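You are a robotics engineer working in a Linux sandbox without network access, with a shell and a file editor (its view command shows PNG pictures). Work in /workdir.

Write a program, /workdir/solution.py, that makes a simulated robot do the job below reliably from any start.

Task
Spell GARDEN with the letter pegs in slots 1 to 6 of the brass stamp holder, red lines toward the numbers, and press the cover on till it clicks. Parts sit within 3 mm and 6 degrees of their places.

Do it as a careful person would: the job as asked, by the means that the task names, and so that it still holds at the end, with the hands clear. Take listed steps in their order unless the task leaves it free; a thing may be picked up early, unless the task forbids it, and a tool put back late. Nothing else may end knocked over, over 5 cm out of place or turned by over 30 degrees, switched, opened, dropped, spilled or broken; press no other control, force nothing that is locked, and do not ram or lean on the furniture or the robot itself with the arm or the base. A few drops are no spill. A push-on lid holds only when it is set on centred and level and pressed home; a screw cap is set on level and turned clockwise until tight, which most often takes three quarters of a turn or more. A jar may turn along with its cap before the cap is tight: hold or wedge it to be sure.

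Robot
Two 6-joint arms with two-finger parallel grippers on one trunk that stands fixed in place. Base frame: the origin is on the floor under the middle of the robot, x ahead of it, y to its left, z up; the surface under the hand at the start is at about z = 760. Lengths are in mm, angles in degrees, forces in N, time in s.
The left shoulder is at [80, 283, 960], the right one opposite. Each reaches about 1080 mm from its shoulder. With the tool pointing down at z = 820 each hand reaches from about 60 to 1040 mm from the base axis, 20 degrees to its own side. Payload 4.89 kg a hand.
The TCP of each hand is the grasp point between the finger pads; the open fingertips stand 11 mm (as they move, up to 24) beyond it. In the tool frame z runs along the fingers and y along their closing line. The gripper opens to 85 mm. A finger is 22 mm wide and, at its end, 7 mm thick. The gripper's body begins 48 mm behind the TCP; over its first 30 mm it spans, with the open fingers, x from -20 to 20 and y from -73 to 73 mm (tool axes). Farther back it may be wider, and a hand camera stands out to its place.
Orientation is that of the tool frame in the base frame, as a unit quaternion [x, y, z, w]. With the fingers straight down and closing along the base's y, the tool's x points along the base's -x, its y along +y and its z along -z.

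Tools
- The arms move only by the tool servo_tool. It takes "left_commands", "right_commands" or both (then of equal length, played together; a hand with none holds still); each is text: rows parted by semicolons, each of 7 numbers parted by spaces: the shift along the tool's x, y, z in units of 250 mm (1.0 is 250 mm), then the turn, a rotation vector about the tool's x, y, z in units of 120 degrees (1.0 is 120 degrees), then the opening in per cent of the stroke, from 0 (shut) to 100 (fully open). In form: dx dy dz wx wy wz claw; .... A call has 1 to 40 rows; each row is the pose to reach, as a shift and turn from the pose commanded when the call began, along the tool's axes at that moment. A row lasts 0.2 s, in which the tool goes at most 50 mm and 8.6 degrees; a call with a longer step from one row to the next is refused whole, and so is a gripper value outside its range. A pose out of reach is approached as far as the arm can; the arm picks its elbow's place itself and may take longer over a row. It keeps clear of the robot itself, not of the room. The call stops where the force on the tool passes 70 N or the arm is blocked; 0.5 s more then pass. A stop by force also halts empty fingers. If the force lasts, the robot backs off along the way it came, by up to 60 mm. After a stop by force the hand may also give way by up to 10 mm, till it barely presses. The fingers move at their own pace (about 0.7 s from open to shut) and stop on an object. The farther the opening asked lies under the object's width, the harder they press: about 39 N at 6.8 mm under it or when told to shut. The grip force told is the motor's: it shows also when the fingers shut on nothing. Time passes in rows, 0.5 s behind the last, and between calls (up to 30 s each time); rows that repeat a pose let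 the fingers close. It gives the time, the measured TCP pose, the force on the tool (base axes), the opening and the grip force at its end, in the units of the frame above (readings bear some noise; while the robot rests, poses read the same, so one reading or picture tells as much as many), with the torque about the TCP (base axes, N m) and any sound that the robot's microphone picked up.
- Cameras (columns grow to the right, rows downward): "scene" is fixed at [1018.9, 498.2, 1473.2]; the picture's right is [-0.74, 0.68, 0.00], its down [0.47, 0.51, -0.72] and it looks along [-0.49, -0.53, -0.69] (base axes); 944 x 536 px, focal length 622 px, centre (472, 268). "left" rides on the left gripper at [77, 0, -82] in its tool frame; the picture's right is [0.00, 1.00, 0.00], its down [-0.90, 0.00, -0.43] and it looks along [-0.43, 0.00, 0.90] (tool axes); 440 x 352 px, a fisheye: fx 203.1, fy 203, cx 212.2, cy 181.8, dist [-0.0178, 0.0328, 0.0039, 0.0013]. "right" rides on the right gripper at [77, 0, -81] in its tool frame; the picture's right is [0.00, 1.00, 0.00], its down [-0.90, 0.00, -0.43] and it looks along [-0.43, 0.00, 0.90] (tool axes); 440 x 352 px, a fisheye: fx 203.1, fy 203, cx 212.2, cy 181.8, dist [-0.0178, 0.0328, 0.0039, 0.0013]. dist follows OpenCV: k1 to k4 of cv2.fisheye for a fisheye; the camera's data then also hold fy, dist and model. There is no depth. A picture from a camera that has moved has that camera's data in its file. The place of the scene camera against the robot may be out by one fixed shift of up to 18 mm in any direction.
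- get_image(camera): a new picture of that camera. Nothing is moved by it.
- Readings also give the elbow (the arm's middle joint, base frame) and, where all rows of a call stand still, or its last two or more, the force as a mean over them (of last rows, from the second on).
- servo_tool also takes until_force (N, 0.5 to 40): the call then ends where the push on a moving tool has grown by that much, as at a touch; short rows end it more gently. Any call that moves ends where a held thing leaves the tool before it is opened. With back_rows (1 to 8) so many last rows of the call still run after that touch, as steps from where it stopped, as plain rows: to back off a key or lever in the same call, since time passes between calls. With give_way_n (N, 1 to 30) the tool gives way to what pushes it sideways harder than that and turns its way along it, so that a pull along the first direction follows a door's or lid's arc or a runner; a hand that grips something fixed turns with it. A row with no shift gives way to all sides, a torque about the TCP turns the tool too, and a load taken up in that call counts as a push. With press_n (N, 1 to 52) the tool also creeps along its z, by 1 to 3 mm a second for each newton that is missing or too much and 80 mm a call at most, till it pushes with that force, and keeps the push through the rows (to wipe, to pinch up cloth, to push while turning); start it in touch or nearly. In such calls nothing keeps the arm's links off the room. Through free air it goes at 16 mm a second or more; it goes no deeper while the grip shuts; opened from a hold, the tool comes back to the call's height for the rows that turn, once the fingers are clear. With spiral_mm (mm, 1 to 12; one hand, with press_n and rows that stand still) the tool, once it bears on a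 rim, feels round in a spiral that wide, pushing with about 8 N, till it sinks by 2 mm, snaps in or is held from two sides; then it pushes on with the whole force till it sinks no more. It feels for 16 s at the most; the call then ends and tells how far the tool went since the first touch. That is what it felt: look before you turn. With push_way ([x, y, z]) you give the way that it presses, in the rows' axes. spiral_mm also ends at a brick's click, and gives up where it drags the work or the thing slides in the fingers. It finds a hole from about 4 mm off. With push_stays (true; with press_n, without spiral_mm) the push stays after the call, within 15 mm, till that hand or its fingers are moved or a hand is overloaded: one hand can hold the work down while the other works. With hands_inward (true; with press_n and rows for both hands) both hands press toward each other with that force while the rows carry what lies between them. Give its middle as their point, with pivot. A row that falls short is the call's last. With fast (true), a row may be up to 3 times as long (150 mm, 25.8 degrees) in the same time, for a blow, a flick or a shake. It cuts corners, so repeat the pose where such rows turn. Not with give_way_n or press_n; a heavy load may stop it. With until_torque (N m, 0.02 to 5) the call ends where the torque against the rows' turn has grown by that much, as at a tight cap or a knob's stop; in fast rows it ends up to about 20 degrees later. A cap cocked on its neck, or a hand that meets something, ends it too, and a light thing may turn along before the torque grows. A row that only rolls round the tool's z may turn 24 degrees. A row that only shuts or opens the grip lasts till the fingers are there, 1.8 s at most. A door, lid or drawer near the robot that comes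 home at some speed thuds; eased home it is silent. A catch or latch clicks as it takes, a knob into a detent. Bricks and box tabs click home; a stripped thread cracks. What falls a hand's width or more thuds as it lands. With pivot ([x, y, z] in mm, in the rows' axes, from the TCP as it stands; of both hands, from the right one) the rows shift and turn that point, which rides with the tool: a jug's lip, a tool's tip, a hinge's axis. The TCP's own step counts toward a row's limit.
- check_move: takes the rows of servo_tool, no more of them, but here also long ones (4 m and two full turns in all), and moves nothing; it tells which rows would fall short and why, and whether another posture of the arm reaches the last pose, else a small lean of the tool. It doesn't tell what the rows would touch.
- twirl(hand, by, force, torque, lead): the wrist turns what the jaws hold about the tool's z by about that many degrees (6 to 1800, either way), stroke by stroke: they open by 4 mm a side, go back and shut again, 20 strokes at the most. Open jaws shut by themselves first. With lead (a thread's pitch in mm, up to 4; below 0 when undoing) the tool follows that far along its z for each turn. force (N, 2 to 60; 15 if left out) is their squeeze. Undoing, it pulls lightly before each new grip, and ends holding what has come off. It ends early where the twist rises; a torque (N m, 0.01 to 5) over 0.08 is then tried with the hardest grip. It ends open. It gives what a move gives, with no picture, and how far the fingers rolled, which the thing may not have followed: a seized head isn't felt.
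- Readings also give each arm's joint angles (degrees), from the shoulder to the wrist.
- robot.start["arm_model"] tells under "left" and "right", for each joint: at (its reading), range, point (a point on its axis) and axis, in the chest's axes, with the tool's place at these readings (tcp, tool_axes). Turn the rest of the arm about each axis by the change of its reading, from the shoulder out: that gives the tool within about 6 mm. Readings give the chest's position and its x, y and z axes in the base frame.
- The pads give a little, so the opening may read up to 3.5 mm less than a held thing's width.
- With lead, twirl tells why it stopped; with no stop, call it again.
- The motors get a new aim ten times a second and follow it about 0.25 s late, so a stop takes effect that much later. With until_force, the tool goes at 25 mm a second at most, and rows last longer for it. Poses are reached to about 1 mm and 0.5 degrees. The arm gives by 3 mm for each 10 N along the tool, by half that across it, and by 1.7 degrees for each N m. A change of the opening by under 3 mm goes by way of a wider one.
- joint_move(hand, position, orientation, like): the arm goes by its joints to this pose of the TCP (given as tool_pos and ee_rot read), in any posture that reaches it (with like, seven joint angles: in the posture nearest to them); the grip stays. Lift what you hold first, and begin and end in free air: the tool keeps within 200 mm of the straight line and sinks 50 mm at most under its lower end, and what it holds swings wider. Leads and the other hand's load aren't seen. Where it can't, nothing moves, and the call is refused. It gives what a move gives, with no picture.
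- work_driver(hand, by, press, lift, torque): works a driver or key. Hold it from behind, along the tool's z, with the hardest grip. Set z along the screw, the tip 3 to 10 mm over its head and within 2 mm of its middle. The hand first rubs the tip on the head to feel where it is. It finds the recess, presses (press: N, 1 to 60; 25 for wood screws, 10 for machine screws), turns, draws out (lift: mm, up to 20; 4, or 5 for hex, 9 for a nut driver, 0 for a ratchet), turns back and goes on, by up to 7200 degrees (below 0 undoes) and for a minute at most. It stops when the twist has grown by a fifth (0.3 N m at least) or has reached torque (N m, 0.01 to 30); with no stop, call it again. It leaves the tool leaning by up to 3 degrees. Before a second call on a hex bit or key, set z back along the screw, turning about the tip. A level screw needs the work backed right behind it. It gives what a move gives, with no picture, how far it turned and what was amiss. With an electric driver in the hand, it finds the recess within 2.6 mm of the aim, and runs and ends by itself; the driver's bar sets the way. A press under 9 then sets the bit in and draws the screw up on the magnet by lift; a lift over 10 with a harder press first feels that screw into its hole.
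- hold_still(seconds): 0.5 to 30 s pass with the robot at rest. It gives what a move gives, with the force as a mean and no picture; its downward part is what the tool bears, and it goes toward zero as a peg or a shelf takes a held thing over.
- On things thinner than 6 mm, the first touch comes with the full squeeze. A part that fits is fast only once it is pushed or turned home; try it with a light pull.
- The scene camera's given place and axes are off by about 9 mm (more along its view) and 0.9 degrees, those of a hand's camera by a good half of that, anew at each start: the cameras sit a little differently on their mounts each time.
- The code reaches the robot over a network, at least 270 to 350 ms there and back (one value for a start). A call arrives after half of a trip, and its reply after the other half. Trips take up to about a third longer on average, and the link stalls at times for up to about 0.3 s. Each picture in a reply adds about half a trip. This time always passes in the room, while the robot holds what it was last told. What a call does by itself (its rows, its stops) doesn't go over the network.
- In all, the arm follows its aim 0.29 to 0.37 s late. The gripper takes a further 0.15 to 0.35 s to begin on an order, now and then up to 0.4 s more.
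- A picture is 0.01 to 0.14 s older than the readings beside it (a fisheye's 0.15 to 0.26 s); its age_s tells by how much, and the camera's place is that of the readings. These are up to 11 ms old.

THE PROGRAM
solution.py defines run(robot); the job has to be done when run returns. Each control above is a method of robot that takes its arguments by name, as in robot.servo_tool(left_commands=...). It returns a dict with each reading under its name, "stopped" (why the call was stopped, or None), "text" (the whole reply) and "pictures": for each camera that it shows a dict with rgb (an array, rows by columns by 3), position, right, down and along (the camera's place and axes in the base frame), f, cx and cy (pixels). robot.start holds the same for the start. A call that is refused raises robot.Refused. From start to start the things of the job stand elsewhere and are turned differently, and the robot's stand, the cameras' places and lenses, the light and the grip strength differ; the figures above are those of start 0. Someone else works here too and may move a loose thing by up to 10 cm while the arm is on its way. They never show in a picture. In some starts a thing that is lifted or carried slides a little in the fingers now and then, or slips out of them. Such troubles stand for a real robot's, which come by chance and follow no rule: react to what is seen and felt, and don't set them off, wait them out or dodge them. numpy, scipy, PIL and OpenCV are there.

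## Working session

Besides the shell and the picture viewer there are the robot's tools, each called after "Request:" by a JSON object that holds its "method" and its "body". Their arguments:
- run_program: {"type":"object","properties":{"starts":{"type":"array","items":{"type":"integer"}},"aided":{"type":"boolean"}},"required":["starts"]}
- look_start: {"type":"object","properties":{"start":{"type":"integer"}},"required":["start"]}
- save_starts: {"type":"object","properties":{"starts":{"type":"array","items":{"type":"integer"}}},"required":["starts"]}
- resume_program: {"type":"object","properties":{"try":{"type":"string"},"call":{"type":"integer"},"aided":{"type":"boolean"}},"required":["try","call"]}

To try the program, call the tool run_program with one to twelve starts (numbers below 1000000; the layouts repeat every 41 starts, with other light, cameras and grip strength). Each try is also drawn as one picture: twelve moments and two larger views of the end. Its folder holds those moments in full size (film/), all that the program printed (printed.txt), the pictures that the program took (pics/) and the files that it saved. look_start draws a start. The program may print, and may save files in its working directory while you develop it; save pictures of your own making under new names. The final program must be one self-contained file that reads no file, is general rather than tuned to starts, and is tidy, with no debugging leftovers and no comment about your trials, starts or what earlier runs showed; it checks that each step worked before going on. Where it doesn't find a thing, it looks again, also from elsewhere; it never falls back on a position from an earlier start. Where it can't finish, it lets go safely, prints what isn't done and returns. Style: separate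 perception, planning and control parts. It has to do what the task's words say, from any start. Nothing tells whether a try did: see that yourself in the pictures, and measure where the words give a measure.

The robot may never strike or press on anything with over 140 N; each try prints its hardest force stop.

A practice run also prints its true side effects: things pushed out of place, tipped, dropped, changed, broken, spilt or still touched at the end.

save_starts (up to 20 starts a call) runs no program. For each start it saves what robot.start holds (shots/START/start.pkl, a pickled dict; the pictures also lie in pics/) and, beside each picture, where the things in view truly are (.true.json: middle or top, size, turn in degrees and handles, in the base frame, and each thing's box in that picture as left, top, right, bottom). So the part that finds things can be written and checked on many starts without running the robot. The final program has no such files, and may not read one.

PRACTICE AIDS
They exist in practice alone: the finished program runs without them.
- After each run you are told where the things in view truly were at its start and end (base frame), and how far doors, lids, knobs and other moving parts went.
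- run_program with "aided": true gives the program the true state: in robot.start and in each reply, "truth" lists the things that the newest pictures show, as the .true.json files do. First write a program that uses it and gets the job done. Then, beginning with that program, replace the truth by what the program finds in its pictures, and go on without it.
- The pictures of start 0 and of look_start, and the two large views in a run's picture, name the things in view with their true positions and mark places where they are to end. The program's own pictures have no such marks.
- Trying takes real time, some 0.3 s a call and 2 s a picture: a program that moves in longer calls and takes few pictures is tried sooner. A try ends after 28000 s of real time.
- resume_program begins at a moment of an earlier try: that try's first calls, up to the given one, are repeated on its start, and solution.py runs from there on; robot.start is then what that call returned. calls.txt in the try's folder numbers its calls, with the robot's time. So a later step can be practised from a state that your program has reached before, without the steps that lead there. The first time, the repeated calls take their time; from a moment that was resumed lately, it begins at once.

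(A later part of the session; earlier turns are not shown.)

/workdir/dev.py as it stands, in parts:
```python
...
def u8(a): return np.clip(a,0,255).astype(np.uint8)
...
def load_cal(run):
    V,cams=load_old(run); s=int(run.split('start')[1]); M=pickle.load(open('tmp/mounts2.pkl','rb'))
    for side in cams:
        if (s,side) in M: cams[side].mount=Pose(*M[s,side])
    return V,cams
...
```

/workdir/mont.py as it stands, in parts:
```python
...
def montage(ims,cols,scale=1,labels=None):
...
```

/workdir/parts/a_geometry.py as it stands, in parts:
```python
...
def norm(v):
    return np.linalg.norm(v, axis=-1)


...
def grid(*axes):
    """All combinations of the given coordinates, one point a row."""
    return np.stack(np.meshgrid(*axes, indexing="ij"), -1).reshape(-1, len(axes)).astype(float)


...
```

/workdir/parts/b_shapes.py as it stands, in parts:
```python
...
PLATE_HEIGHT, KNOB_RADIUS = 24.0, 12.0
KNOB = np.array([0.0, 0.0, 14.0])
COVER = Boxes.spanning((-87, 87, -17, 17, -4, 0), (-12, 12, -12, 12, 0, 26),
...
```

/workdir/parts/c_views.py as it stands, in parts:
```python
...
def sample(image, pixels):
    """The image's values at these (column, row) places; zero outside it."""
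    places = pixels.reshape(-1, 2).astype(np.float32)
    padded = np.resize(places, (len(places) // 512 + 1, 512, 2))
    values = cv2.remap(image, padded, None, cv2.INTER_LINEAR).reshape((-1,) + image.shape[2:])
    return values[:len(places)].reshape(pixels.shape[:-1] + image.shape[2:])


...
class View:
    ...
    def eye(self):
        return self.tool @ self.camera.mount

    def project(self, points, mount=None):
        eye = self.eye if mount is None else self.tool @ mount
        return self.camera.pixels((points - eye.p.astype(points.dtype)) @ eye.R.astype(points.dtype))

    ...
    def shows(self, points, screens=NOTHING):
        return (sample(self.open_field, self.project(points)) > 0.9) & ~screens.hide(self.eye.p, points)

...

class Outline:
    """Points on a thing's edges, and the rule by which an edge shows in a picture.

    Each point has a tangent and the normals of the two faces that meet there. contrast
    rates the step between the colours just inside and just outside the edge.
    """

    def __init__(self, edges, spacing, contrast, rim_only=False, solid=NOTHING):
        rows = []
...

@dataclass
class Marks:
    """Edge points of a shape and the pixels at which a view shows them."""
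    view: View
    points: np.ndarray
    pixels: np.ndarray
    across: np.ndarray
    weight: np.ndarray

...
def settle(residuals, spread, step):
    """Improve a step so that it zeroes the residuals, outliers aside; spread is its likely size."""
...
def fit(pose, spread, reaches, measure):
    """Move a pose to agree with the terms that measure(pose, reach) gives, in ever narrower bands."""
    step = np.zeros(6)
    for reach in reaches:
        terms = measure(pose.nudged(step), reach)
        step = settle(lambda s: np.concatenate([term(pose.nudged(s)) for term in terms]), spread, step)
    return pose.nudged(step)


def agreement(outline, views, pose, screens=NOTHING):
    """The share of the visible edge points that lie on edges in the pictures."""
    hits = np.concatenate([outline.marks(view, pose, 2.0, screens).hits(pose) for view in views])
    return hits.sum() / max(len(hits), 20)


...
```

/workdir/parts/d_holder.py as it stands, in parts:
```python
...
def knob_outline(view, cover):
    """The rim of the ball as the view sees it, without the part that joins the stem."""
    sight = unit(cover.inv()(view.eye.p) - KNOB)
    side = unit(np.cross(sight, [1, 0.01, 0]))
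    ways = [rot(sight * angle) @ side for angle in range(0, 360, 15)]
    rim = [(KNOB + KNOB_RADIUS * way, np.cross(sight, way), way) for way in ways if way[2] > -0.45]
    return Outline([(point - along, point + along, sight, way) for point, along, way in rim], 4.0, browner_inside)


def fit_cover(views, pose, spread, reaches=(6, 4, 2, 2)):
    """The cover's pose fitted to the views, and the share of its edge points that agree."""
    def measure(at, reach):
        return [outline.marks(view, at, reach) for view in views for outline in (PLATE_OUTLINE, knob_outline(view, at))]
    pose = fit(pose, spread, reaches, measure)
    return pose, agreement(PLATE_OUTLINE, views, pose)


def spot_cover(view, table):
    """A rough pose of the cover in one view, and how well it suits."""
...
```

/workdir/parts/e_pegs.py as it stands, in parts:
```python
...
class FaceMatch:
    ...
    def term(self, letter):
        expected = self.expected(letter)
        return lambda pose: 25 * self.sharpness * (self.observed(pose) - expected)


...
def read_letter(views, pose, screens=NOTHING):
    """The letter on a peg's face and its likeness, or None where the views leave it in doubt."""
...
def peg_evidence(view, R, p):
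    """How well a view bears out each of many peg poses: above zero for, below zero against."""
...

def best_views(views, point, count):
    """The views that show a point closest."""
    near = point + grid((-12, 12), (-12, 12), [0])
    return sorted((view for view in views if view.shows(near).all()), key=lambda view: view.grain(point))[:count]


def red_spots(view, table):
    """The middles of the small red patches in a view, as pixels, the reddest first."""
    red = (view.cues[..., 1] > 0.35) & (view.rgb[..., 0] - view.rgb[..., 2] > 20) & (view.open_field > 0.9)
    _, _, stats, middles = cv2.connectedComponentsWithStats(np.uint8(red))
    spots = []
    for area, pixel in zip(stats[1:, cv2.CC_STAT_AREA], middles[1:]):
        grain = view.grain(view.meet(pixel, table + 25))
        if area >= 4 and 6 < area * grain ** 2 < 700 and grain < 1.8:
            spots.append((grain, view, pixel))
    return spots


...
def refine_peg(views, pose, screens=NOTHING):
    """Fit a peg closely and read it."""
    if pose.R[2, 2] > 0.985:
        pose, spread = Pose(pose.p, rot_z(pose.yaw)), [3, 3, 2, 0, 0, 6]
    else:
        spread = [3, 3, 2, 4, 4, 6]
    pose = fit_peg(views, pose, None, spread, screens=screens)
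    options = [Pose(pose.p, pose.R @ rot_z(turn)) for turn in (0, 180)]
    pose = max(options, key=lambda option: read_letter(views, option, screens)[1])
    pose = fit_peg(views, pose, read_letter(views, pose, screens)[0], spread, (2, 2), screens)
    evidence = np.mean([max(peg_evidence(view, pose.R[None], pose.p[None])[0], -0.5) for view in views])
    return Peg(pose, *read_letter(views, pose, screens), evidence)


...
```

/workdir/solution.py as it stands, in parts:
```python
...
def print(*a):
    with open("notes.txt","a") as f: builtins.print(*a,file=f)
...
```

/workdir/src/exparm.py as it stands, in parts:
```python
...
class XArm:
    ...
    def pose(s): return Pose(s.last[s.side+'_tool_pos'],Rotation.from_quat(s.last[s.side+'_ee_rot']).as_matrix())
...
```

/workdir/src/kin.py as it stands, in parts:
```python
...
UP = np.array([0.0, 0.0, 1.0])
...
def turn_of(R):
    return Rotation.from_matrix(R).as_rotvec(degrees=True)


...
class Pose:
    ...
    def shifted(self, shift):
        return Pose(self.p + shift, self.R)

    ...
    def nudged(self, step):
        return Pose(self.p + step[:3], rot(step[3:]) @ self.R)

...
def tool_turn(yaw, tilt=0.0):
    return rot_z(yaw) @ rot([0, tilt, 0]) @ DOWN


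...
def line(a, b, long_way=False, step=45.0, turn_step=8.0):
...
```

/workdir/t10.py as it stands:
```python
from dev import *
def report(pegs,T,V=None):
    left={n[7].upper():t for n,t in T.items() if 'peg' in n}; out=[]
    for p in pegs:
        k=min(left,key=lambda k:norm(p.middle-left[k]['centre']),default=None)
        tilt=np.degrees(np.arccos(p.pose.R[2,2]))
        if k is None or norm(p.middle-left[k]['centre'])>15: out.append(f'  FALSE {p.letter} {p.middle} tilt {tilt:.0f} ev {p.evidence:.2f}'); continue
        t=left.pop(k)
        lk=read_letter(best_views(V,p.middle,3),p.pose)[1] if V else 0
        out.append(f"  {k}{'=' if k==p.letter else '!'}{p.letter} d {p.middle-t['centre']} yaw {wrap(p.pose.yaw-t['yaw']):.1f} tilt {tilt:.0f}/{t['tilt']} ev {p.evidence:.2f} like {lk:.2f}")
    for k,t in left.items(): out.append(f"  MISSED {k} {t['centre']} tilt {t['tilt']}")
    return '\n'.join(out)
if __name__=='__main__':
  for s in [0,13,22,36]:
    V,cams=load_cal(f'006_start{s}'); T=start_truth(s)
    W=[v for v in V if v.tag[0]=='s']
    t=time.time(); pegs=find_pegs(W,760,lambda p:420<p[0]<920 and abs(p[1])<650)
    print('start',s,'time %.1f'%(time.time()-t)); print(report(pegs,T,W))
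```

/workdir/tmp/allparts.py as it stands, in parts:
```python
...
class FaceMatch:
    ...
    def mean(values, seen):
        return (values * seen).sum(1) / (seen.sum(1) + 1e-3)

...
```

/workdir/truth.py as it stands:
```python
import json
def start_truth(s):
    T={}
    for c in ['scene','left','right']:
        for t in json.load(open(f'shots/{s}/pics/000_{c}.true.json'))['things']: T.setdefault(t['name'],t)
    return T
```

```bash
cd /workdir && grep -v snap runs/007_start1/notes.txt | tail -42 | cut -c1-260; echo; grep -v snap runs/007_start7/notes.txt | grep -A2 -E "stop stopped" | cut -c1-250 | head -60
```

```text
right n 1 t 153.9 p [636.9   3.8 808.2] err [0.35 0.12 4.2 ] [-0.02 -0.34  0.35] F [2.6, -1.4, 4.7] w 26.0 22.6 stop None real 4.4
   >> []
{'name': 'letter r peg', 'centre': [637.0, 4.0, 779.0], 'size': [21.0, 26.0, 37.0], 'yaw': 173.0, 'tilt': 0, 'foot_top_z': [761.0, 798.0]} {'name': 'stamp holder', 'centre': [626.0, 8.0, 777.0], 'size': [176.0, 50.0, 35.0], 'yaw': 173.0, 'tilt': 0, 'foot_top_z
right n 1 t 156.3 p [636.8   3.8 808.1] err [-0.1  0.  -0.1] [ 0. -0.  0.] F [0.0, 0.0, 1.0] w 34.3 0.1 stop None real 3.4
right n 2 t 157.8 p [633.7   1.4 867.2] err [-3.1 -2.4 -2.8] [ 0.03  0.46 -0.  ] F [0.2, 0.5, -0.3] w 34.3 0.1 stop None real 1.4
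right n 18 t 162.5 p [ 723.6 -264.9  861.7] err [-1.4  1.1  1.7] [ 0.11  0.04 -0.17] F [-0.4, -0.2, -0.2] w 35.9 0.0 stop None real 5.1
right n 2 t 164.4 p [ 723.9 -265.9  833.2] err [-1.1  0.1 -1.8] [ 0.    0.   -0.06] F [-1.1, -0.5, 0.2] w 35.9 0.0 stop None real 1.8
right n 2 t 165.7 p [ 726.2 -265.8  835.3] err [1.2 0.2 0.3] [ 0.04 -0.11 -0.06] F [0.1, 0.1, -0.9] w 35.9 0.1 stop None real 1.5
right n 2 t 167.1 p [ 725.1 -266.   835.2] err [0.1 0.  0.2] [ 0.04 -0.11 -0.06] F [-0.2, 0.4, -0.2] w 35.9 0.0 stop None real 1.9
right n 2 t 168.9 p [ 724.8 -266.3  814.9] err [-0.2 -0.3 -0.1] [-0.36 -0.    0.2 ] F [0.0, 0.4, -0.6] w 35.9 0.1 stop None real 1.6
right n 1 t 171.1 p [ 724.8 -266.3  815. ] err [0.  0.  0.1] [ 0.04 -0.11  0.  ] F [0.5, 0.5, 0.2] w 25.8 22.4 stop None real 2.6
right n 2 t 173.0 p [ 724.6 -266.2  869.6] err [-0.2  0.1 -0.4] [ 0. -0. -0.] F [0.5, 0.8, -0.3] w 25.8 23.1 stop None real 2.6
right n 8 t 175.5 p [575.8  14.1 867.3] err [ 4.76  2.37 -2.7 ] [ 0.24  0.21 -0.22] F [0.6, -0.2, -1.9] w 25.8 22.2 stop None real 5.4
right n 2 t 177.4 p [571.1  10.  832.3] err [ 0.06 -1.73  0.3 ] [-0.24 -0.21  0.46] F [-0.1, -1.2, -0.1] w 25.8 22.4 stop None real 2.9
right n 2 t 178.7 p [569.6  11.7 832.4] err [-1.44 -0.03  0.4 ] [-0.24 -0.21 -0.11] F [0.1, 0.5, 1.0] w 25.8 22.6 stop None real 2.6
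right n 2 t 180.1 p [571.   11.8 833.5] err [-0.04  0.07  1.5 ] [ 0.26  0.44 -0.11] F [0.1, -0.5, -1.0] w 25.8 22.8 stop None real 1.5
right n 1 t 182.9 p [570.9  11.7 808. ] err [-0.14 -0.03  4.  ] [ 0.34 -0.02 -0.11] F [0.9, 0.0, 0.4] w 25.8 21.9 stop stopped in row 1 (right hand): the force on the tool changed by as much as was asked; the commanded pose now lies on the row's line, as far a
   >> ["stopped in row 1 (right hand): the force on the tool changed by as much as was asked; the commanded pose now lies on the row's line, as far along as the tool got"]
{'name': 'letter n peg', 'centre': [571.0, 12.0, 780.0], 'size': [21.0, 26.0, 37.0], 'yaw': 173.0, 'tilt': 0, 'foot_top_z': [761.0, 798.0]} {'name': 'stamp holder', 'centre': [626.0, 8.0, 777.0], 'size': [176.0, 50.0, 35.0], 'yaw': 173.0, 'tilt': 0, 'foot_top_
right n 1 t 185.0 p [570.8  11.8 808. ] err [-0.1  0.1  0. ] [-0.58 -0.08 -0.  ] F [0.6, -0.1, 0.3] w 33.9 0.0 stop None real 1.2
right n 2 t 186.4 p [571.1  10.9 870.7] err [ 0.3 -0.9  0.7] [0. 0. 0.] F [-0.1, 0.5, 0.8] w 33.9 0.1 stop None real 0.8
right n 10 t 189.4 p [ 593.1 -353.2  890.2] err [-3.9 -0.2 -0.8] [ 0.16 -0.03  0.01] F [-0.5, -0.5, 0.1] w 45.4 0.0 stop None real 1.6
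right n 2 t 191.3 p [ 596.8 -352.1  850.9] err [-0.2  0.9 -0.1] [ 0.1   0.06 -0.08] F [0.0, 0.0, 0.6] w 45.4 0.0 stop None real 0.9
right n 2 t 192.6 p [ 598.1 -353.2  849.9] err [ 1.1 -0.2 -1.1] [ 0.1   0.06 -0.08] F [-1.0, -1.1, 0.7] w 45.4 0.0 stop None real 1.2
right n 2 t 194.0 p [ 597.1 -353.2  850.7] err [ 0.1 -0.2 -0.3] [ 0.1   0.06 -0.08] F [-0.2, 0.9, -0.7] w 45.4 0.1 stop None real 0.8
right n 2 t 195.9 p [ 597.4 -354.3  831.4] err [ 0.4 -1.3  0.4] [-0.22  0.13  0.17] F [-0.7, -0.1, 0.0] w 45.4 0.1 stop None real 1.2
right n 1 t 197.9 p [ 597.4 -354.2  831.4] err [0.  0.1 0. ] [-0.1  -0.06  0.16] F [-0.5, -0.6, 0.4] w 24.2 23.1 stop None real 1.3
right n 2 t 199.8 p [ 594.1 -352.7  901.9] err [-3.3  1.5  1.9] [-0. -0. -0.] F [-0.1, -0.7, -0.8] w 24.2 22.5 stop None real 1.4
{'name': 'clear cover', 'centre': [594.0, -352.0, 860.0], 'size': [174.0, 34.0, 50.0], 'yaw': 156.0, 'tilt': 3, 'foot_top_z': [830.0, 890.0]}
right n 8 t 203.7 p [629.6   3.1 899.9] err [ 3.97 -1.92 -0.1 ] [ 0.3  -0.34 -0.22] F [0.0, -0.6, -1.2] w 24.2 22.9 stop None real 2.9
right n 2 t 205.6 p [626.8   5.5 864.7] err [1.17 0.48 0.7 ] [-0.33 -0.14  0.27] F [0.7, -0.3, 1.4] w 24.2 23.0 stop None real 1.7
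right n 2 t 206.9 p [626.    5.3 864.1] err [0.37 0.28 0.1 ] [ 0.07 -0.25 -0.22] F [2.4, -0.2, 0.9] w 24.2 23.4 stop None real 1.7
{'name': 'clear cover', 'centre': [626.0, 7.0, 822.0], 'size': [174.0, 34.0, 50.0], 'yaw': 172.0, 'tilt': 2, 'foot_top_z': [794.0, 850.0]} {'name': 'stamp holder', 'centre': [626.0, 8.0, 777.0], 'size': [176.0, 50.0, 35.0], 'yaw': 173.0, 'tilt': 0, 'foot_top_z
right n 1 t 208.8 p [626.    5.4 861.1] err [ 0.37  0.38 24.1 ] [ 0.    0.   -0.22] F [1.9, 0.0, 0.8] w 24.2 22.7 stop stopped in row 1 (right hand): the force on the tool changed by as much as was asked; the commanded pose now lies on the row's line, as far a
   >> ["stopped in row 1 (right hand): the force on the tool changed by as much as was asked; the commanded pose now lies on the row's line, as far along as the tool got"]
{'name': 'clear cover', 'centre': [626.0, 7.0, 819.0], 'size': [174.0, 34.0, 50.0], 'yaw': 172.0, 'tilt': 1, 'foot_top_z': [793.0, 846.0]} {'name': 'stamp holder', 'centre': [626.0, 8.0, 777.0], 'size': [176.0, 50.0, 35.0], 'yaw': 173.0, 'tilt': 0, 'foot_top_z
right n 10 t 212.2 p [629.2   5.3 853.6] err [ 3.2 -0.1 12.5] [ 0.28 -0.67 -0.  ] F [6.7, -0.3, 26.1] w 24.2 23.0 stop None real 4.2
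   >> []
{'name': 'clear cover', 'centre': [628.0, 7.0, 813.0], 'size': [174.0, 34.0, 50.0], 'yaw': 172.0, 'tilt': 5, 'foot_top_z': [780.0, 846.0]} {'name': 'stamp holder', 'centre': [626.0, 8.0, 777.0], 'size': [176.0, 50.0, 35.0], 'yaw': 173.0, 'tilt': 0, 'foot_top_z
right n 1 t 216.2 p [629.4   6.2 853.5] err [ 0.2  0.9 -0.1] [-0.01  1.06  0.  ] F [0.7, -0.9, 0.1] w 44.8 0.1 stop None real 3.2
right n 2 t 217.6 p [624.6   5.3 887.3] err [ -4.8  -0.9 -12.7] [-0. -0.  0.] F [-1.6, -0.1, 0.3] w 44.8 0.0 stop None real 1.9
{'stamp holder': {'name': 'stamp holder', 'centre': [626.0, 8.0, 777.0], 'size': [176.0, 50.0, 35.0], 'yaw': 173.0, 'tilt': 0, 'foot_top_z': [760.0, 795.0]}, 'letter g peg': {'name': 'letter g peg', 'centre': [680.0, -1.0, 779.0], 'size': [21.0, 26.0, 37.0], '

left n 1 t 23.0 p [ 646.8 -121.4  808.3] err [ 0.03 -0.91  4.3 ] [-0.05  0.1  -0.15] F [0.2, 0.2, 0.1] w 25.9 23.9 stop stopped in row 1 (left hand): the force on the tool changed by as much as was asked; the commanded pose now lies on the row's line
   >> ["stopped in row 1 (left hand): the force on the tool changed by as much as was asked; the commanded pose now lies on the row's line, as far along as the tool got"]
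{'name': 'letter g peg', 'centre': [647.0, -121.0, 779.0], 'size': [21.0, 26.0, 37.0], 'yaw': 52.0, 'tilt': 0, 'foot_top_z': [761.0, 798.0]} {'name': 'stamp holder', 'centre': [683.0, -79.0, 777.0], 'size': [176.0, 50.0, 35.0], 'yaw': 52.0, 'tilt': 0
--
left n 1 t 83.8 p [687.4 -68.  809.1] err [-0.01  0.48  5.1 ] [-0.05 -0.15 -0.05] F [-0.4, -0.1, -0.1] w 26.0 23.3 stop stopped in row 1 (left hand): the force on the tool changed by as much as was asked; the commanded pose now lies on the row's line
   >> ["stopped in row 1 (left hand): the force on the tool changed by as much as was asked; the commanded pose now lies on the row's line, as far along as the tool got"]
{'name': 'letter d peg', 'centre': [687.0, -68.0, 779.0], 'size': [21.0, 26.0, 37.0], 'yaw': 52.0, 'tilt': 0, 'foot_top_z': [761.0, 798.0]} {'name': 'stamp holder', 'centre': [683.0, -79.0, 777.0], 'size': [176.0, 50.0, 35.0], 'yaw': 52.0, 'tilt': 0,
--
left n 1 t 111.1 p [701.1 -51.9 809.4] err [ 0.15 -0.75  5.4 ] [ 0.62  0.05 -0.05] F [-2.8, 2.6, 1.5] w 25.9 24.2 stop stopped in row 1 (left hand): the force on the tool changed by as much as was asked; the commanded pose now lies on the row's line,
   >> ["stopped in row 1 (left hand): the force on the tool changed by as much as was asked; the commanded pose now lies on the row's line, as far along as the tool got"]
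{'name': 'letter e peg', 'centre': [701.0, -51.0, 779.0], 'size': [21.0, 26.0, 37.0], 'yaw': 52.0, 'tilt': 0, 'foot_top_z': [761.0, 798.0]} {'name': 'stamp holder', 'centre': [683.0, -79.0, 777.0], 'size': [176.0, 50.0, 35.0], 'yaw': 52.0, 'tilt': 0,
--
right n 1 t 138.6 p [674.6 -85.2 820.6] err [ 0.74  0.62 16.6 ] [ 0.31 -0.11  0.1 ] F [0.9, -0.5, -0.3] w 26.0 22.8 stop stopped in row 1 (right hand): the force on the tool changed by as much as was asked; the commanded pose now lies on the row's li
   >> ["stopped in row 1 (right hand): the force on the tool changed by as much as was asked; the commanded pose now lies on the row's line, as far along as the tool got"]
right n 3 t 146.6 p [671.5 -85.4 807.9] err [ -3.1  -0.2 -12.7] [-0.72 -0.61 -0.56] F [0.8, -0.3, 1.5] w 26.0 22.4 stop stopped in row 3 (right hand): it sank and bears again, or is held from two sides; the commanded pose is now the measured one real
   >> ['the right tool went since the first touch: [-3.1, 0.0, -12.5]', 'stopped in row 3 (right hand): it sank and bears again, or is held from two sides; the commanded pose is now the measured one']
{'name': 'letter r peg', 'centre': [671.0, -86.0, 779.0], 'size': [21.0, 26.0, 37.0], 'yaw': 51.0, 'tilt': 0, 'foot_top_z': [761.0, 798.0]} {'name': 'stamp holder', 'centre': [680.0, -79.0, 777.0], 'size': [176.0, 50.0, 35.0], 'yaw': 52.0, 'tilt': 0,
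--
right n 1 t 174.3 p [710.7 -33.6 808.1] err [-0.8   0.21  4.1 ] [-0.11 -0.31  0.1 ] F [1.9, -1.7, 0.5] w 26.0 23.5 stop stopped in row 1 (right hand): the force on the tool changed by as much as was asked; the commanded pose now lies on the row's lin
   >> ["stopped in row 1 (right hand): the force on the tool changed by as much as was asked; the commanded pose now lies on the row's line, as far along as the tool got"]
{'name': 'letter n peg', 'centre': [711.0, -34.0, 779.0], 'size': [21.0, 26.0, 37.0], 'yaw': 52.0, 'tilt': 0, 'foot_top_z': [761.0, 798.0]} {'name': 'stamp holder', 'centre': [680.0, -79.0, 777.0], 'size': [176.0, 50.0, 35.0], 'yaw': 52.0, 'tilt': 0,
--
right n 1 t 203.2 p [677.6 -77.4 842.3] err [-0.04 -0.25  5.3 ] [ 0.11 -0.04 -0.17] F [0.1, 0.0, 0.0] w 24.0 23.4 stop stopped in row 1 (right hand): the force on the tool changed by as much as was asked; the commanded pose now lies on the row's line
{'name': 'clear cover', 'centre': [677.0, -77.0, 805.0], 'size': [174.0, 34.0, 50.0], 'yaw': 52.0, 'tilt': 0, 'foot_top_z': [780.0, 830.0]} {'name': 'stamp holder', 'centre': [680.0, -79.0, 777.0], 'size': [176.0, 50.0, 35.0], 'yaw': 52.0, 'tilt': 0,
right n 10 t 206.7 p [678.  -77.5 835.4] err [ 0.4 -0.1 13.1] [-0.29 -0.14 -0.  ] F [-8.4, -7.1, 26.8] w 24.0 23.8 stop None real 4.2
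```

View /workdir/runs/007_start1/film.png

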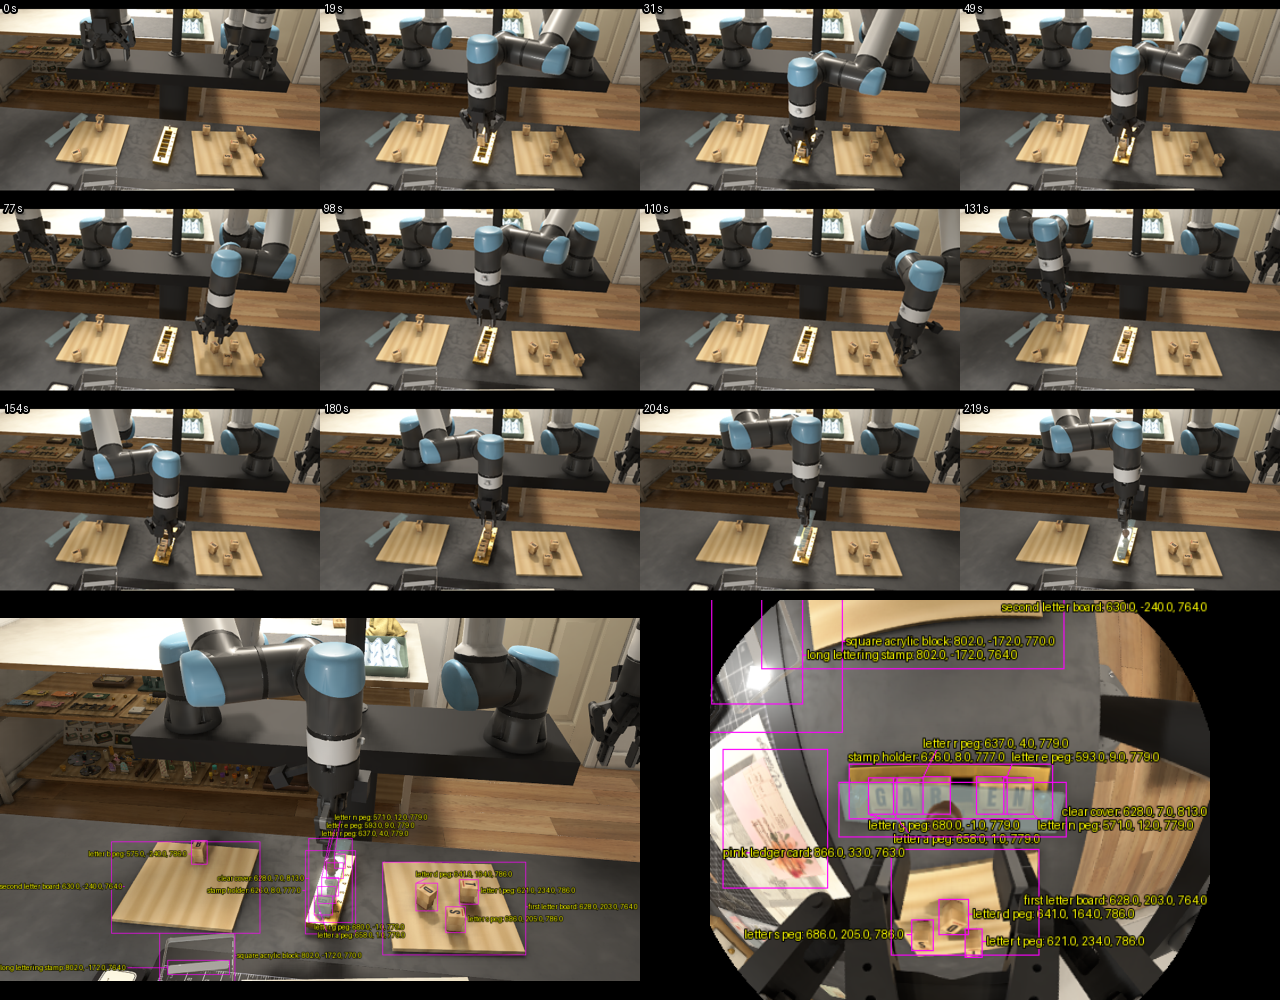

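```bash
cd /workdir && python -c "
import numpy as np,collections
from truth import start_truth
D=collections.defaultdict(list)
for s in range(41):
    for k,t in start_truth(s).items(): D[k].append(t['centre']+t['size']+t['foot_top_z'])
for k,v in D.items():
    v=np.array(v); print(f'{k:28s} n{len(v):3d} x {v[:,0].min():.0f}..{v[:,0].max():.0f} y {v[:,1].min():.0f}..{v[:,1].max():.0f} size {v[0,3:6]} z {v[:,6].min():.0f}..{v[:,7].max():.0f}')
"; sed -n '/^def run/,$p' runs/006_start0/solution.py; grep -n -i -E "snap|heard" runs/007_start7/notes.txt | grep -v '  snap ' | cut -c1-400; tail -5 runs/007_start7/calls.txt | cut -c1-300
```

```text
stamp holder                 n 41 x 622..720 y -87..167 size [176.  50.  35.] z 760..795
letter g peg                 n 41 x 481..828 y 45..518 size [21. 26. 37.] z 758..805
letter a peg                 n 41 x 477..821 y 59..451 size [21. 26. 37.] z 760..805
letter r peg                 n 41 x 515..799 y -420..68 size [21. 26. 37.] z 757..805
letter d peg                 n 41 x 488..785 y 57..511 size [21. 26. 37.] z 757..805
letter e peg                 n 41 x 501..794 y 47..471 size [21. 26. 37.] z 758..805
letter n peg                 n 41 x 479..829 y -402..-14 size [21. 26. 37.] z 757..805
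clear cover                  n 41 x 519..755 y -401..-39 size [174.  34.  50.] z 760..819
letter t peg                 n 41 x 595..690 y 184..441 size [21. 26. 37.] z 768..805
letter s peg                 n 41 x 659..750 y 145..403 size [21. 26. 37.] z 768..805
first letter board           n 41 x 601..693 y 152..409 size [200. 200.   8.] z 760..768
letter b peg                 n 41 x 535..625 y -343..-71 size [21. 26. 37.] z 768..805
second letter board          n 41 x 590..680 y -335..-72 size [200. 200.   8.] z 760..768
square acrylic block         n 38 x 802..852 y -222..-21 size [102. 102.  10.] z 765..775
long lettering stamp         n 38 x 802..852 y -222..-21 size [88. 15.  3.] z 762..765
ink pad lid                  n 19 x 864..914 y -328..-128 size [92. 69. 13.] z 760..773
pink ledger card             n  2 x 866..866 y 83..83 size [166. 103.   0.] z 763..763
def run(robot):
    T=my_truth()
    R=XArm(robot,'right'); L=XArm(robot,'left')
    h=np.array(T['stamp holder']['centre']); hy=T['stamp holder']['yaw']
    L.go(Pose([577,550,940],DOWN))
    for A,ys in ((R,[-450,-300,-150,0]),(L,[600,450,300,150])):
        for k,y in enumerate(ys):
            for x in ([500,690] if k%2==0 else [690,500]):
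                A.go(Pose([x+77,y,940],DOWN),hold=1); A.snap(f's{x},{y}')
        for yaw,tilt,dist,off in [(0,0,170,-10),(0,25,170,0),(0,-20,190,-10),(-80,0,170,-10),(80,0,170,-10)]:
            if A.look(h,dist,yaw,tilt,off): A.snap(f'h{yaw},{tilt}')
        A.last=robot.hold_still(seconds=1.0); print(A.pose.p)
        A.go(Pose([500,np.sign(ys[0])*520,1000],DOWN))
    save()
163:   >> ['heard: snap', "stopped in row 1 (right hand): the force on the tool changed by as much as was asked; the commanded pose now lies on the row's line, as far along as the tool got"]
150 207.0 s get_image
151 209.2 s servo_tool
152 210.5 s servo_tool
153 210.9 s get_image
154 211.4 s get_image
```

View /workdir/shots/22/pics/000_scene.png

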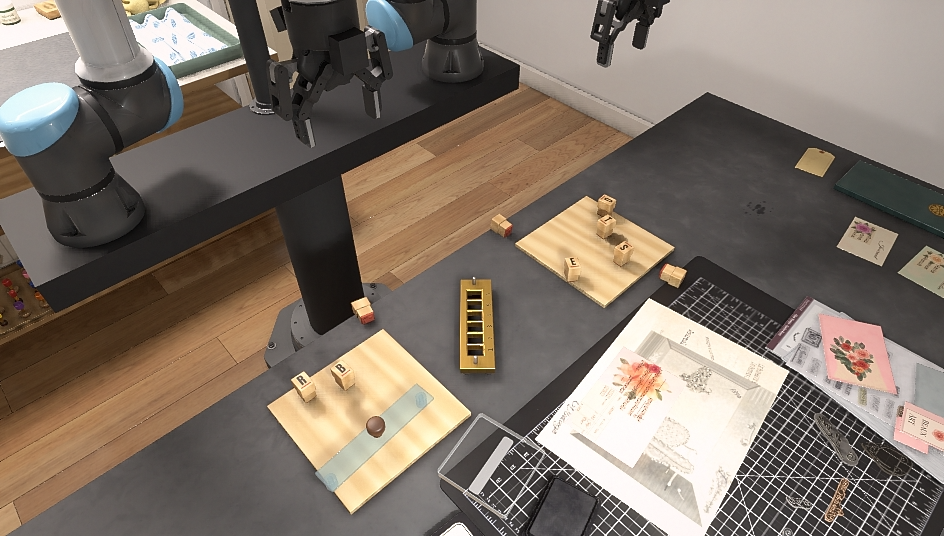

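```bash
cd /workdir && cat src/kin.py src/exparm.py > solution.py && cat >> solution.py <<'E'
np.set_printoptions(precision=2,suppress=True)
def run(robot):
    R=XArm(robot,'right'); C=[Pose(np.round(R.pose.p,1),R.pose.R)]
    rng=np.random.default_rng(0)
    def play(P,tag,**kw):
        while P:
            part,P=P[:20],P[20:]
            inv=C[0].inv(); rows=[np.r_[(inv@p).p/250,turn_of((inv@p).R)/120,40] for p in part]
            R.last=robot.servo_tool(right_commands='; '.join(' '.join(f'{v:.7f}' for v in row) for row in rows),**kw); C[0]=part[-1]
        m=R.pose; print(tag,*np.round(m.p-C[0].p,2),*np.round(turn_of(m.R@C[0].R.T),2),R.last['time'])
    for k in range(12):
        g=Pose([rng.uniform(600,750),rng.uniform(-200,0),900],tool_turn(rng.uniform(-60,60)))
        play(line(C[0],g)+[g,g],'1travel')
        g=g.shifted(-30*UP); play([g],'2down30',until_force=8)
        o=g.nudged(np.array([2,2.5,3,0,0,1.2])); play([o,o,g],'3dither')
        g=g.shifted(-5*UP); play([g],'4down5',until_force=8)
        o=g.nudged(np.array([2,2.5,3,0,0,1.2])); play([o,o,g,g,g],'5ditherhold')
        play([g.shifted(-1.5*i*UP) for i in (1,2,3,4)],'6slow6',until_force=8); g=C[0]
        play([g]*3,'7hold')
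E
```

```text
(no output)
```

Request:
{"method": "run_program", "body": {"starts": [3]}}

```text
start 3: the program ran to its end; ended at 152 s after 84 calls; force stops 0; side effects: none; picture: runs/009_start3/film.png
truly, at the start (base frame, mm): stamp holder middle [629.0, 54.0, 777.0], turned -80.0 degrees; letter g peg middle [577.0, 248.0, 786.0], turned -176.0 degrees; letter a peg middle [731.0, 224.0, 786.0], turned 60.0 degrees; letter r peg middle [752.0, -248.0, 770.0], turned 2.0 degrees; letter d peg middle [603.0, 365.0, 786.0], turned 86.0 degrees; letter e peg middle [516.0, 159.0, 778.0], turned -150.0 degrees; letter n peg middle [589.0, -313.0, 770.0], turned 68.0 degrees; clear cover middle [629.0, -75.0, 793.0], turned 0.0 degrees; letter t peg middle [623.0, 317.0, 786.0], turned -1.0 degrees; letter s peg middle [689.0, 289.0, 786.0], turned -180.0 degrees; letter b peg middle [559.0, -159.0, 786.0], turned 85.0 degrees; first letter board middle [631.0, 285.0, 764.0], turned -85.0 degrees; second letter board middle [613.0, -167.0, 764.0], turned -98.0 degrees; square acrylic block middle [802.0, -122.0, 770.0], turned -77.0 degrees; long lettering stamp middle [802.0, -122.0, 764.0], turned 103.0 degrees; pink ledger card middle [866.0, 83.0, 763.0], turned -82.0 degrees
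truly, at the end (base frame, mm): stamp holder middle [629.0, 54.0, 777.0], turned -80.0 degrees; letter g peg middle [577.0, 248.0, 786.0], turned -176.0 degrees; letter a peg middle [731.0, 224.0, 786.0], turned 60.0 degrees; letter r peg middle [752.0, -248.0, 770.0], turned 2.0 degrees; letter d peg middle [603.0, 365.0, 786.0], turned 86.0 degrees; letter e peg middle [516.0, 159.0, 778.0], turned -150.0 degrees; letter n peg middle [589.0, -313.0, 770.0], turned 68.0 degrees; clear cover middle [629.0, -75.0, 793.0], turned 0.0 degrees; square acrylic block middle [802.0, -122.0, 770.0], turned -77.0 degrees; long lettering stamp middle [802.0, -122.0, 764.0], turned 103.0 degrees; second letter board middle [613.0, -167.0, 764.0], turned -98.0 degrees; letter b peg middle [559.0, -159.0, 786.0], turned 85.0 degrees; black ink pad middle [909.0, -109.0, 771.0], turned -74.0 degrees; ink pad lid middle [864.0, -228.0, 766.0], turned -4.0 degrees; letter t peg middle [623.0, 317.0, 786.0], turned -1.0 degrees; letter s peg middle [689.0, 289.0, 786.0], turned -180.0 degrees
```

```bash
cd /workdir && python -c "
import numpy as np,collections
np.set_printoptions(precision=2,suppress=True)
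D=collections.defaultdict(list)
for l in open('runs/009_start3/notes.txt'):
    w=l.split(); D[w[0]].append([float(x) for x in w[1:7]])
for k,v in D.items(): v=np.array(v); print(k,'mean',v.mean(0),'std',v.std(0),'max',abs(v).max(0))
"; head -28 runs/009_start3/notes.txt
```

```text
1travel mean [ 0.31  0.23  0.41  0.05  0.04 -0.  ] std [0.77 0.72 0.69 0.13 0.13 0.12] max [1.71 1.44 1.9  0.24 0.23 0.28]
2down30 mean [ 0.55 -0.13  0.49  0.04  0.04 -0.  ] std [0.54 1.02 0.74 0.14 0.13 0.12] max [1.46 2.22 1.7  0.24 0.23 0.28]
3dither mean [ 0.39 -0.27  0.39  0.04  0.02  0.08] std [0.44 0.57 0.48 0.15 0.14 0.1 ] max [1.06 1.02 1.5  0.26 0.23 0.28]
4down5 mean [ 0.36 -0.02  0.41  0.03  0.04  0.08] std [0.45 0.52 0.54 0.14 0.13 0.1 ] max [1.06 1.12 1.4  0.26 0.23 0.28]
5ditherhold mean [0.29 0.17 0.55 0.03 0.04 0.05] std [0.39 0.32 0.31 0.14 0.13 0.09] max [0.96 0.57 1.2  0.22 0.23 0.17]
6slow6 mean [0.07 0.01 0.21 0.03 0.04 0.05] std [0.35 0.48 0.42 0.14 0.13 0.09] max [0.67 1.02 0.9  0.22 0.23 0.17]
7hold mean [0.09 0.01 0.27 0.03 0.04 0.05] std [0.35 0.48 0.39 0.14 0.13 0.09] max [0.67 1.02 0.9  0.22 0.23 0.17]
1travel 0.86 0.54 0.0 -0.15 0.21 0.06 2.6
2down30 1.46 -0.26 1.0 -0.15 0.21 0.06 4.7
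3dither 1.06 -0.76 -0.3 -0.15 0.21 0.06 6.2
4down5 1.06 -0.66 -0.3 -0.15 0.21 0.06 7.4
5ditherhold 0.96 0.54 0.5 -0.15 0.21 0.06 9.3
6slow6 0.36 -0.26 -0.6 -0.15 0.21 0.06 11.0
7hold 0.36 -0.26 -0.5 -0.15 0.21 0.06 12.5
1travel 0.62 0.75 -0.2 0.2 -0.16 0.01 16.6
2down30 0.62 0.65 -0.7 0.2 -0.16 0.01 18.7
3dither 0.62 -0.25 0.2 0.2 -0.16 0.01 20.2
4down5 0.42 -0.35 0.2 0.15 -0.06 0.01 21.3
5ditherhold 0.32 0.55 0.2 0.2 -0.16 -0.14 23.2
6slow6 0.32 0.65 -0.2 0.2 -0.16 -0.14 24.9
7hold 0.32 0.65 -0.1 0.2 -0.16 -0.14 26.4
1travel 0.5 -0.3 0.2 0.0 0.0 0.04 28.9
2down30 0.6 -0.1 0.8 0.0 0.0 0.04 31.0
3dither 0.7 0.0 0.9 0.01 -0.11 0.04 32.5
4down5 0.7 0.4 0.8 0.01 -0.11 0.04 33.5
5ditherhold 0.5 0.4 0.9 0.0 0.0 0.04 35.4
6slow6 0.4 0.1 0.5 0.0 0.0 0.04 37.1
7hold 0.5 0.1 0.5 0.0 0.0 0.04 38.6
1travel 0.64 1.03 -1.0 -0.1 0.06 -0.07 41.7
2down30 0.74 1.03 -0.5 -0.2 0.11 -0.07 43.8
3dither 0.74 0.13 -0.1 -0.1 0.06 -0.07 45.3
4down5 0.64 0.23 0.4 -0.1 0.06 -0.07 46.4
5ditherhold 0.74 0.33 0.7 -0.1 0.06 -0.07 48.3
6slow6 -0.36 -0.67 -0.4 -0.1 0.06 -0.07 50.0
7hold -0.36 -0.67 -0.3 -0.1 0.06 -0.07 51.5
```

```bash
cd /workdir && python - <<'E'
import re
def sub(f,a,b,n=1):
    s=open(f).read(); assert s.count(a)>=1,(f,a); open(f,'w').write(s.replace(a,b) if n==0 else s.replace(a,b,n))
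# fits move a pose in its own axes
sub('parts/c_views.py','''    """Move a pose to agree with the terms that measure(pose, reach) gives, in ever narrower bands."""
    step = np.zeros(6)
    for reach in reaches:
        terms = measure(pose.nudged(step), reach)
        step = settle(lambda s: np.concatenate([term(pose.nudged(s)) for term in terms]), spread, step)
    return pose.nudged(step)
''','''    """Move a pose to agree with the terms that measure(pose, reach) gives, in ever narrower bands.

    spread is the likely error of the pose: three shifts and three turns, in its own axes.
    """
    def moved(step):
        return pose @ Pose().nudged(step)

    step = np.zeros(6)
    for reach in reaches:
        terms = measure(moved(step), reach)
        step = settle(lambda s: np.concatenate([term(moved(s)) for term in terms]), spread, step)
    return moved(step)
''')
sub('parts/e_pegs.py','spread = [3, 3, 2, 4, 4, 6]','spread = [3, 3, 3, 5, 5, 5]')
sub('parts/b_shapes.py','KNOB = np.array([0.0, 0.0, 14.0])','KNOB = np.array([0.0, 0.0, 16.5])')
sub('parts/d_holder.py','''    """The rim of the ball as the view sees it, without the part that joins the stem."""''','''    """The two flanks of the knob as the view sees them."""''')
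sub('parts/d_holder.py','for way in ways if way[2] > -0.45]','for way in ways if abs(way[2]) < 0.3]')
sub('parts/e_pegs.py','''@dataclass
class Peg:
    """A peg as last seen; letter is None while its face is unread."""
    pose: Pose
    letter: str | None
    likeness: float = 0.0
    evidence: float = 0.0
''','''@dataclass(eq=False)
class Peg:
    """A peg as last seen; letter is None while its face is unread."""
    pose: Pose
    letter: str | None
    likeness: float = 0.0
    evidence: float = 0.0
    examined: bool = False
''')
sub('parts/e_pegs.py','''    evidence = np.mean([max(peg_evidence(view, pose.R[None], pose.p[None])[0], -0.5) for view in views])
    return Peg(pose, *read_letter(views, pose, screens), evidence)
''','''    return Peg(pose, *read_letter(views, pose, screens), evidence_for(views, pose))
''')
sub('parts/e_pegs.py','''def best_views(''','''def evidence_for(views, pose):
    return np.mean([max(peg_evidence(view, pose.R[None], pose.p[None])[0], -0.5) for view in views])


def best_views(''')
E
cat >> parts/d_holder.py <<'E'


def find_cover(views, table):
    """The cover's pose, if the views show it."""
    best, found = 0.5, None
    for view in views:
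        pose, score = spot_cover(view, table)
        if score > 0.25:
            pose = fit_cover([view], pose, [8, 8, 3, 0, 0, 3])[0]
            pose, share = fit_cover(best_views(views, pose.p, 3) or [view], pose, [4, 4, 4, 0, 2, 2])
            if share * min(1.0, 0.5 + score) > best:
                best, found = share * min(1.0, 0.5 + score), pose
    return found


def even_spots(views, table):
    """Places where the table or a board is flat and plain for some way around."""
    disc = np.array([point for point in grid(*[range(-27, 28, 3)] * 2, [0]) if norm(point) < 28])
    spots = []
    for spot in grid(range(540, 741, 20), range(-540, 601, 20), [table]):
        steepness = [np.percentile(norm(sample(view.slopes, view.project(spot + disc))), 98)
                     for view in best_views(views, spot, 2) if view.shows(spot + disc).all()]
        if min(steepness, default=1.0) < 0.035:
            spots.append(spot)
    return spots
E
python - <<'E'
s=open('/workdir/parts/e_pegs.py').read()
i=s.index('def best_views('); j=s.index('def red_spots(')
bv=s[i:j]; open('/workdir/parts/e_pegs.py','w').write(s[:i]+s[j:])
s=open('/workdir/parts/c_views.py').read()
s=s.replace('class Outline:',bv+'class Outline:',1); open('/workdir/parts/c_views.py','w').write(s)
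E
cat > t15.py <<'E'
from dev import *
from t10 import report
ims=[]
for s in [0,13,22,36]:
    V,cams=load_cal(f'006_start{s}'); T=start_truth(s); W=[v for v in V if v.tag[0]=='s']
    t=time.time(); S=even_spots(W,760); t1=time.time(); c=find_cover(W,760); print(s,len(S),'%.1f %.1f'%(t1-t,time.time()-t1),c.p,c.yaw,c.R[2],T['clear cover']['centre'],T['clear cover']['yaw'],T['clear cover']['tilt'])
    P=grid(np.arange(400,900,1.5),np.arange(-620,700,1.5),[762]); best=np.full(len(P),1e9); im=np.zeros((len(P),3))
    for v in W:
        px=v.project(P); ok=sample(v.open_field,px)>.9; d=norm(P-v.eye.p); m=ok&(d<best); im[m]=sample(v.rgb,px)[m]; best[m]=d[m]
    im=u8(im.reshape(334,-1,3)).copy()
    for p in S: cv2.circle(im,(int((p[1]+620)/1.5),int((p[0]-400)/1.5)),2,(0,255,0),-1)
    ims.append(im)
cv2.imwrite('tmp/a.png',montage(ims,2,1))
E
python t15.py
```

```text
0 262 0.9 4.6 [ 711.86 -245.19  791.49] 87.30790645105029 [0. 0. 1.] [713.0, -245.0, 793.0] -93.0 0
13 276 0.9 4.4 [ 650.44 -236.59  787.84] 110.78368111624323 [0.05 0.   1.  ] [651.0, -237.0, 789.0] 111.0 3
22 270 0.9 4.3 [ 729.67 -308.57  794.56] 94.90982520958995 [0.04 0.   1.  ] [730.0, -309.0, 793.0] -85.0 0
36 291 0.9 4.1 [520.81 -84.57 783.45] 85.73168233976168 [-0.  0.  1.] [521.0, -84.0, 785.0] 86.0 0
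```

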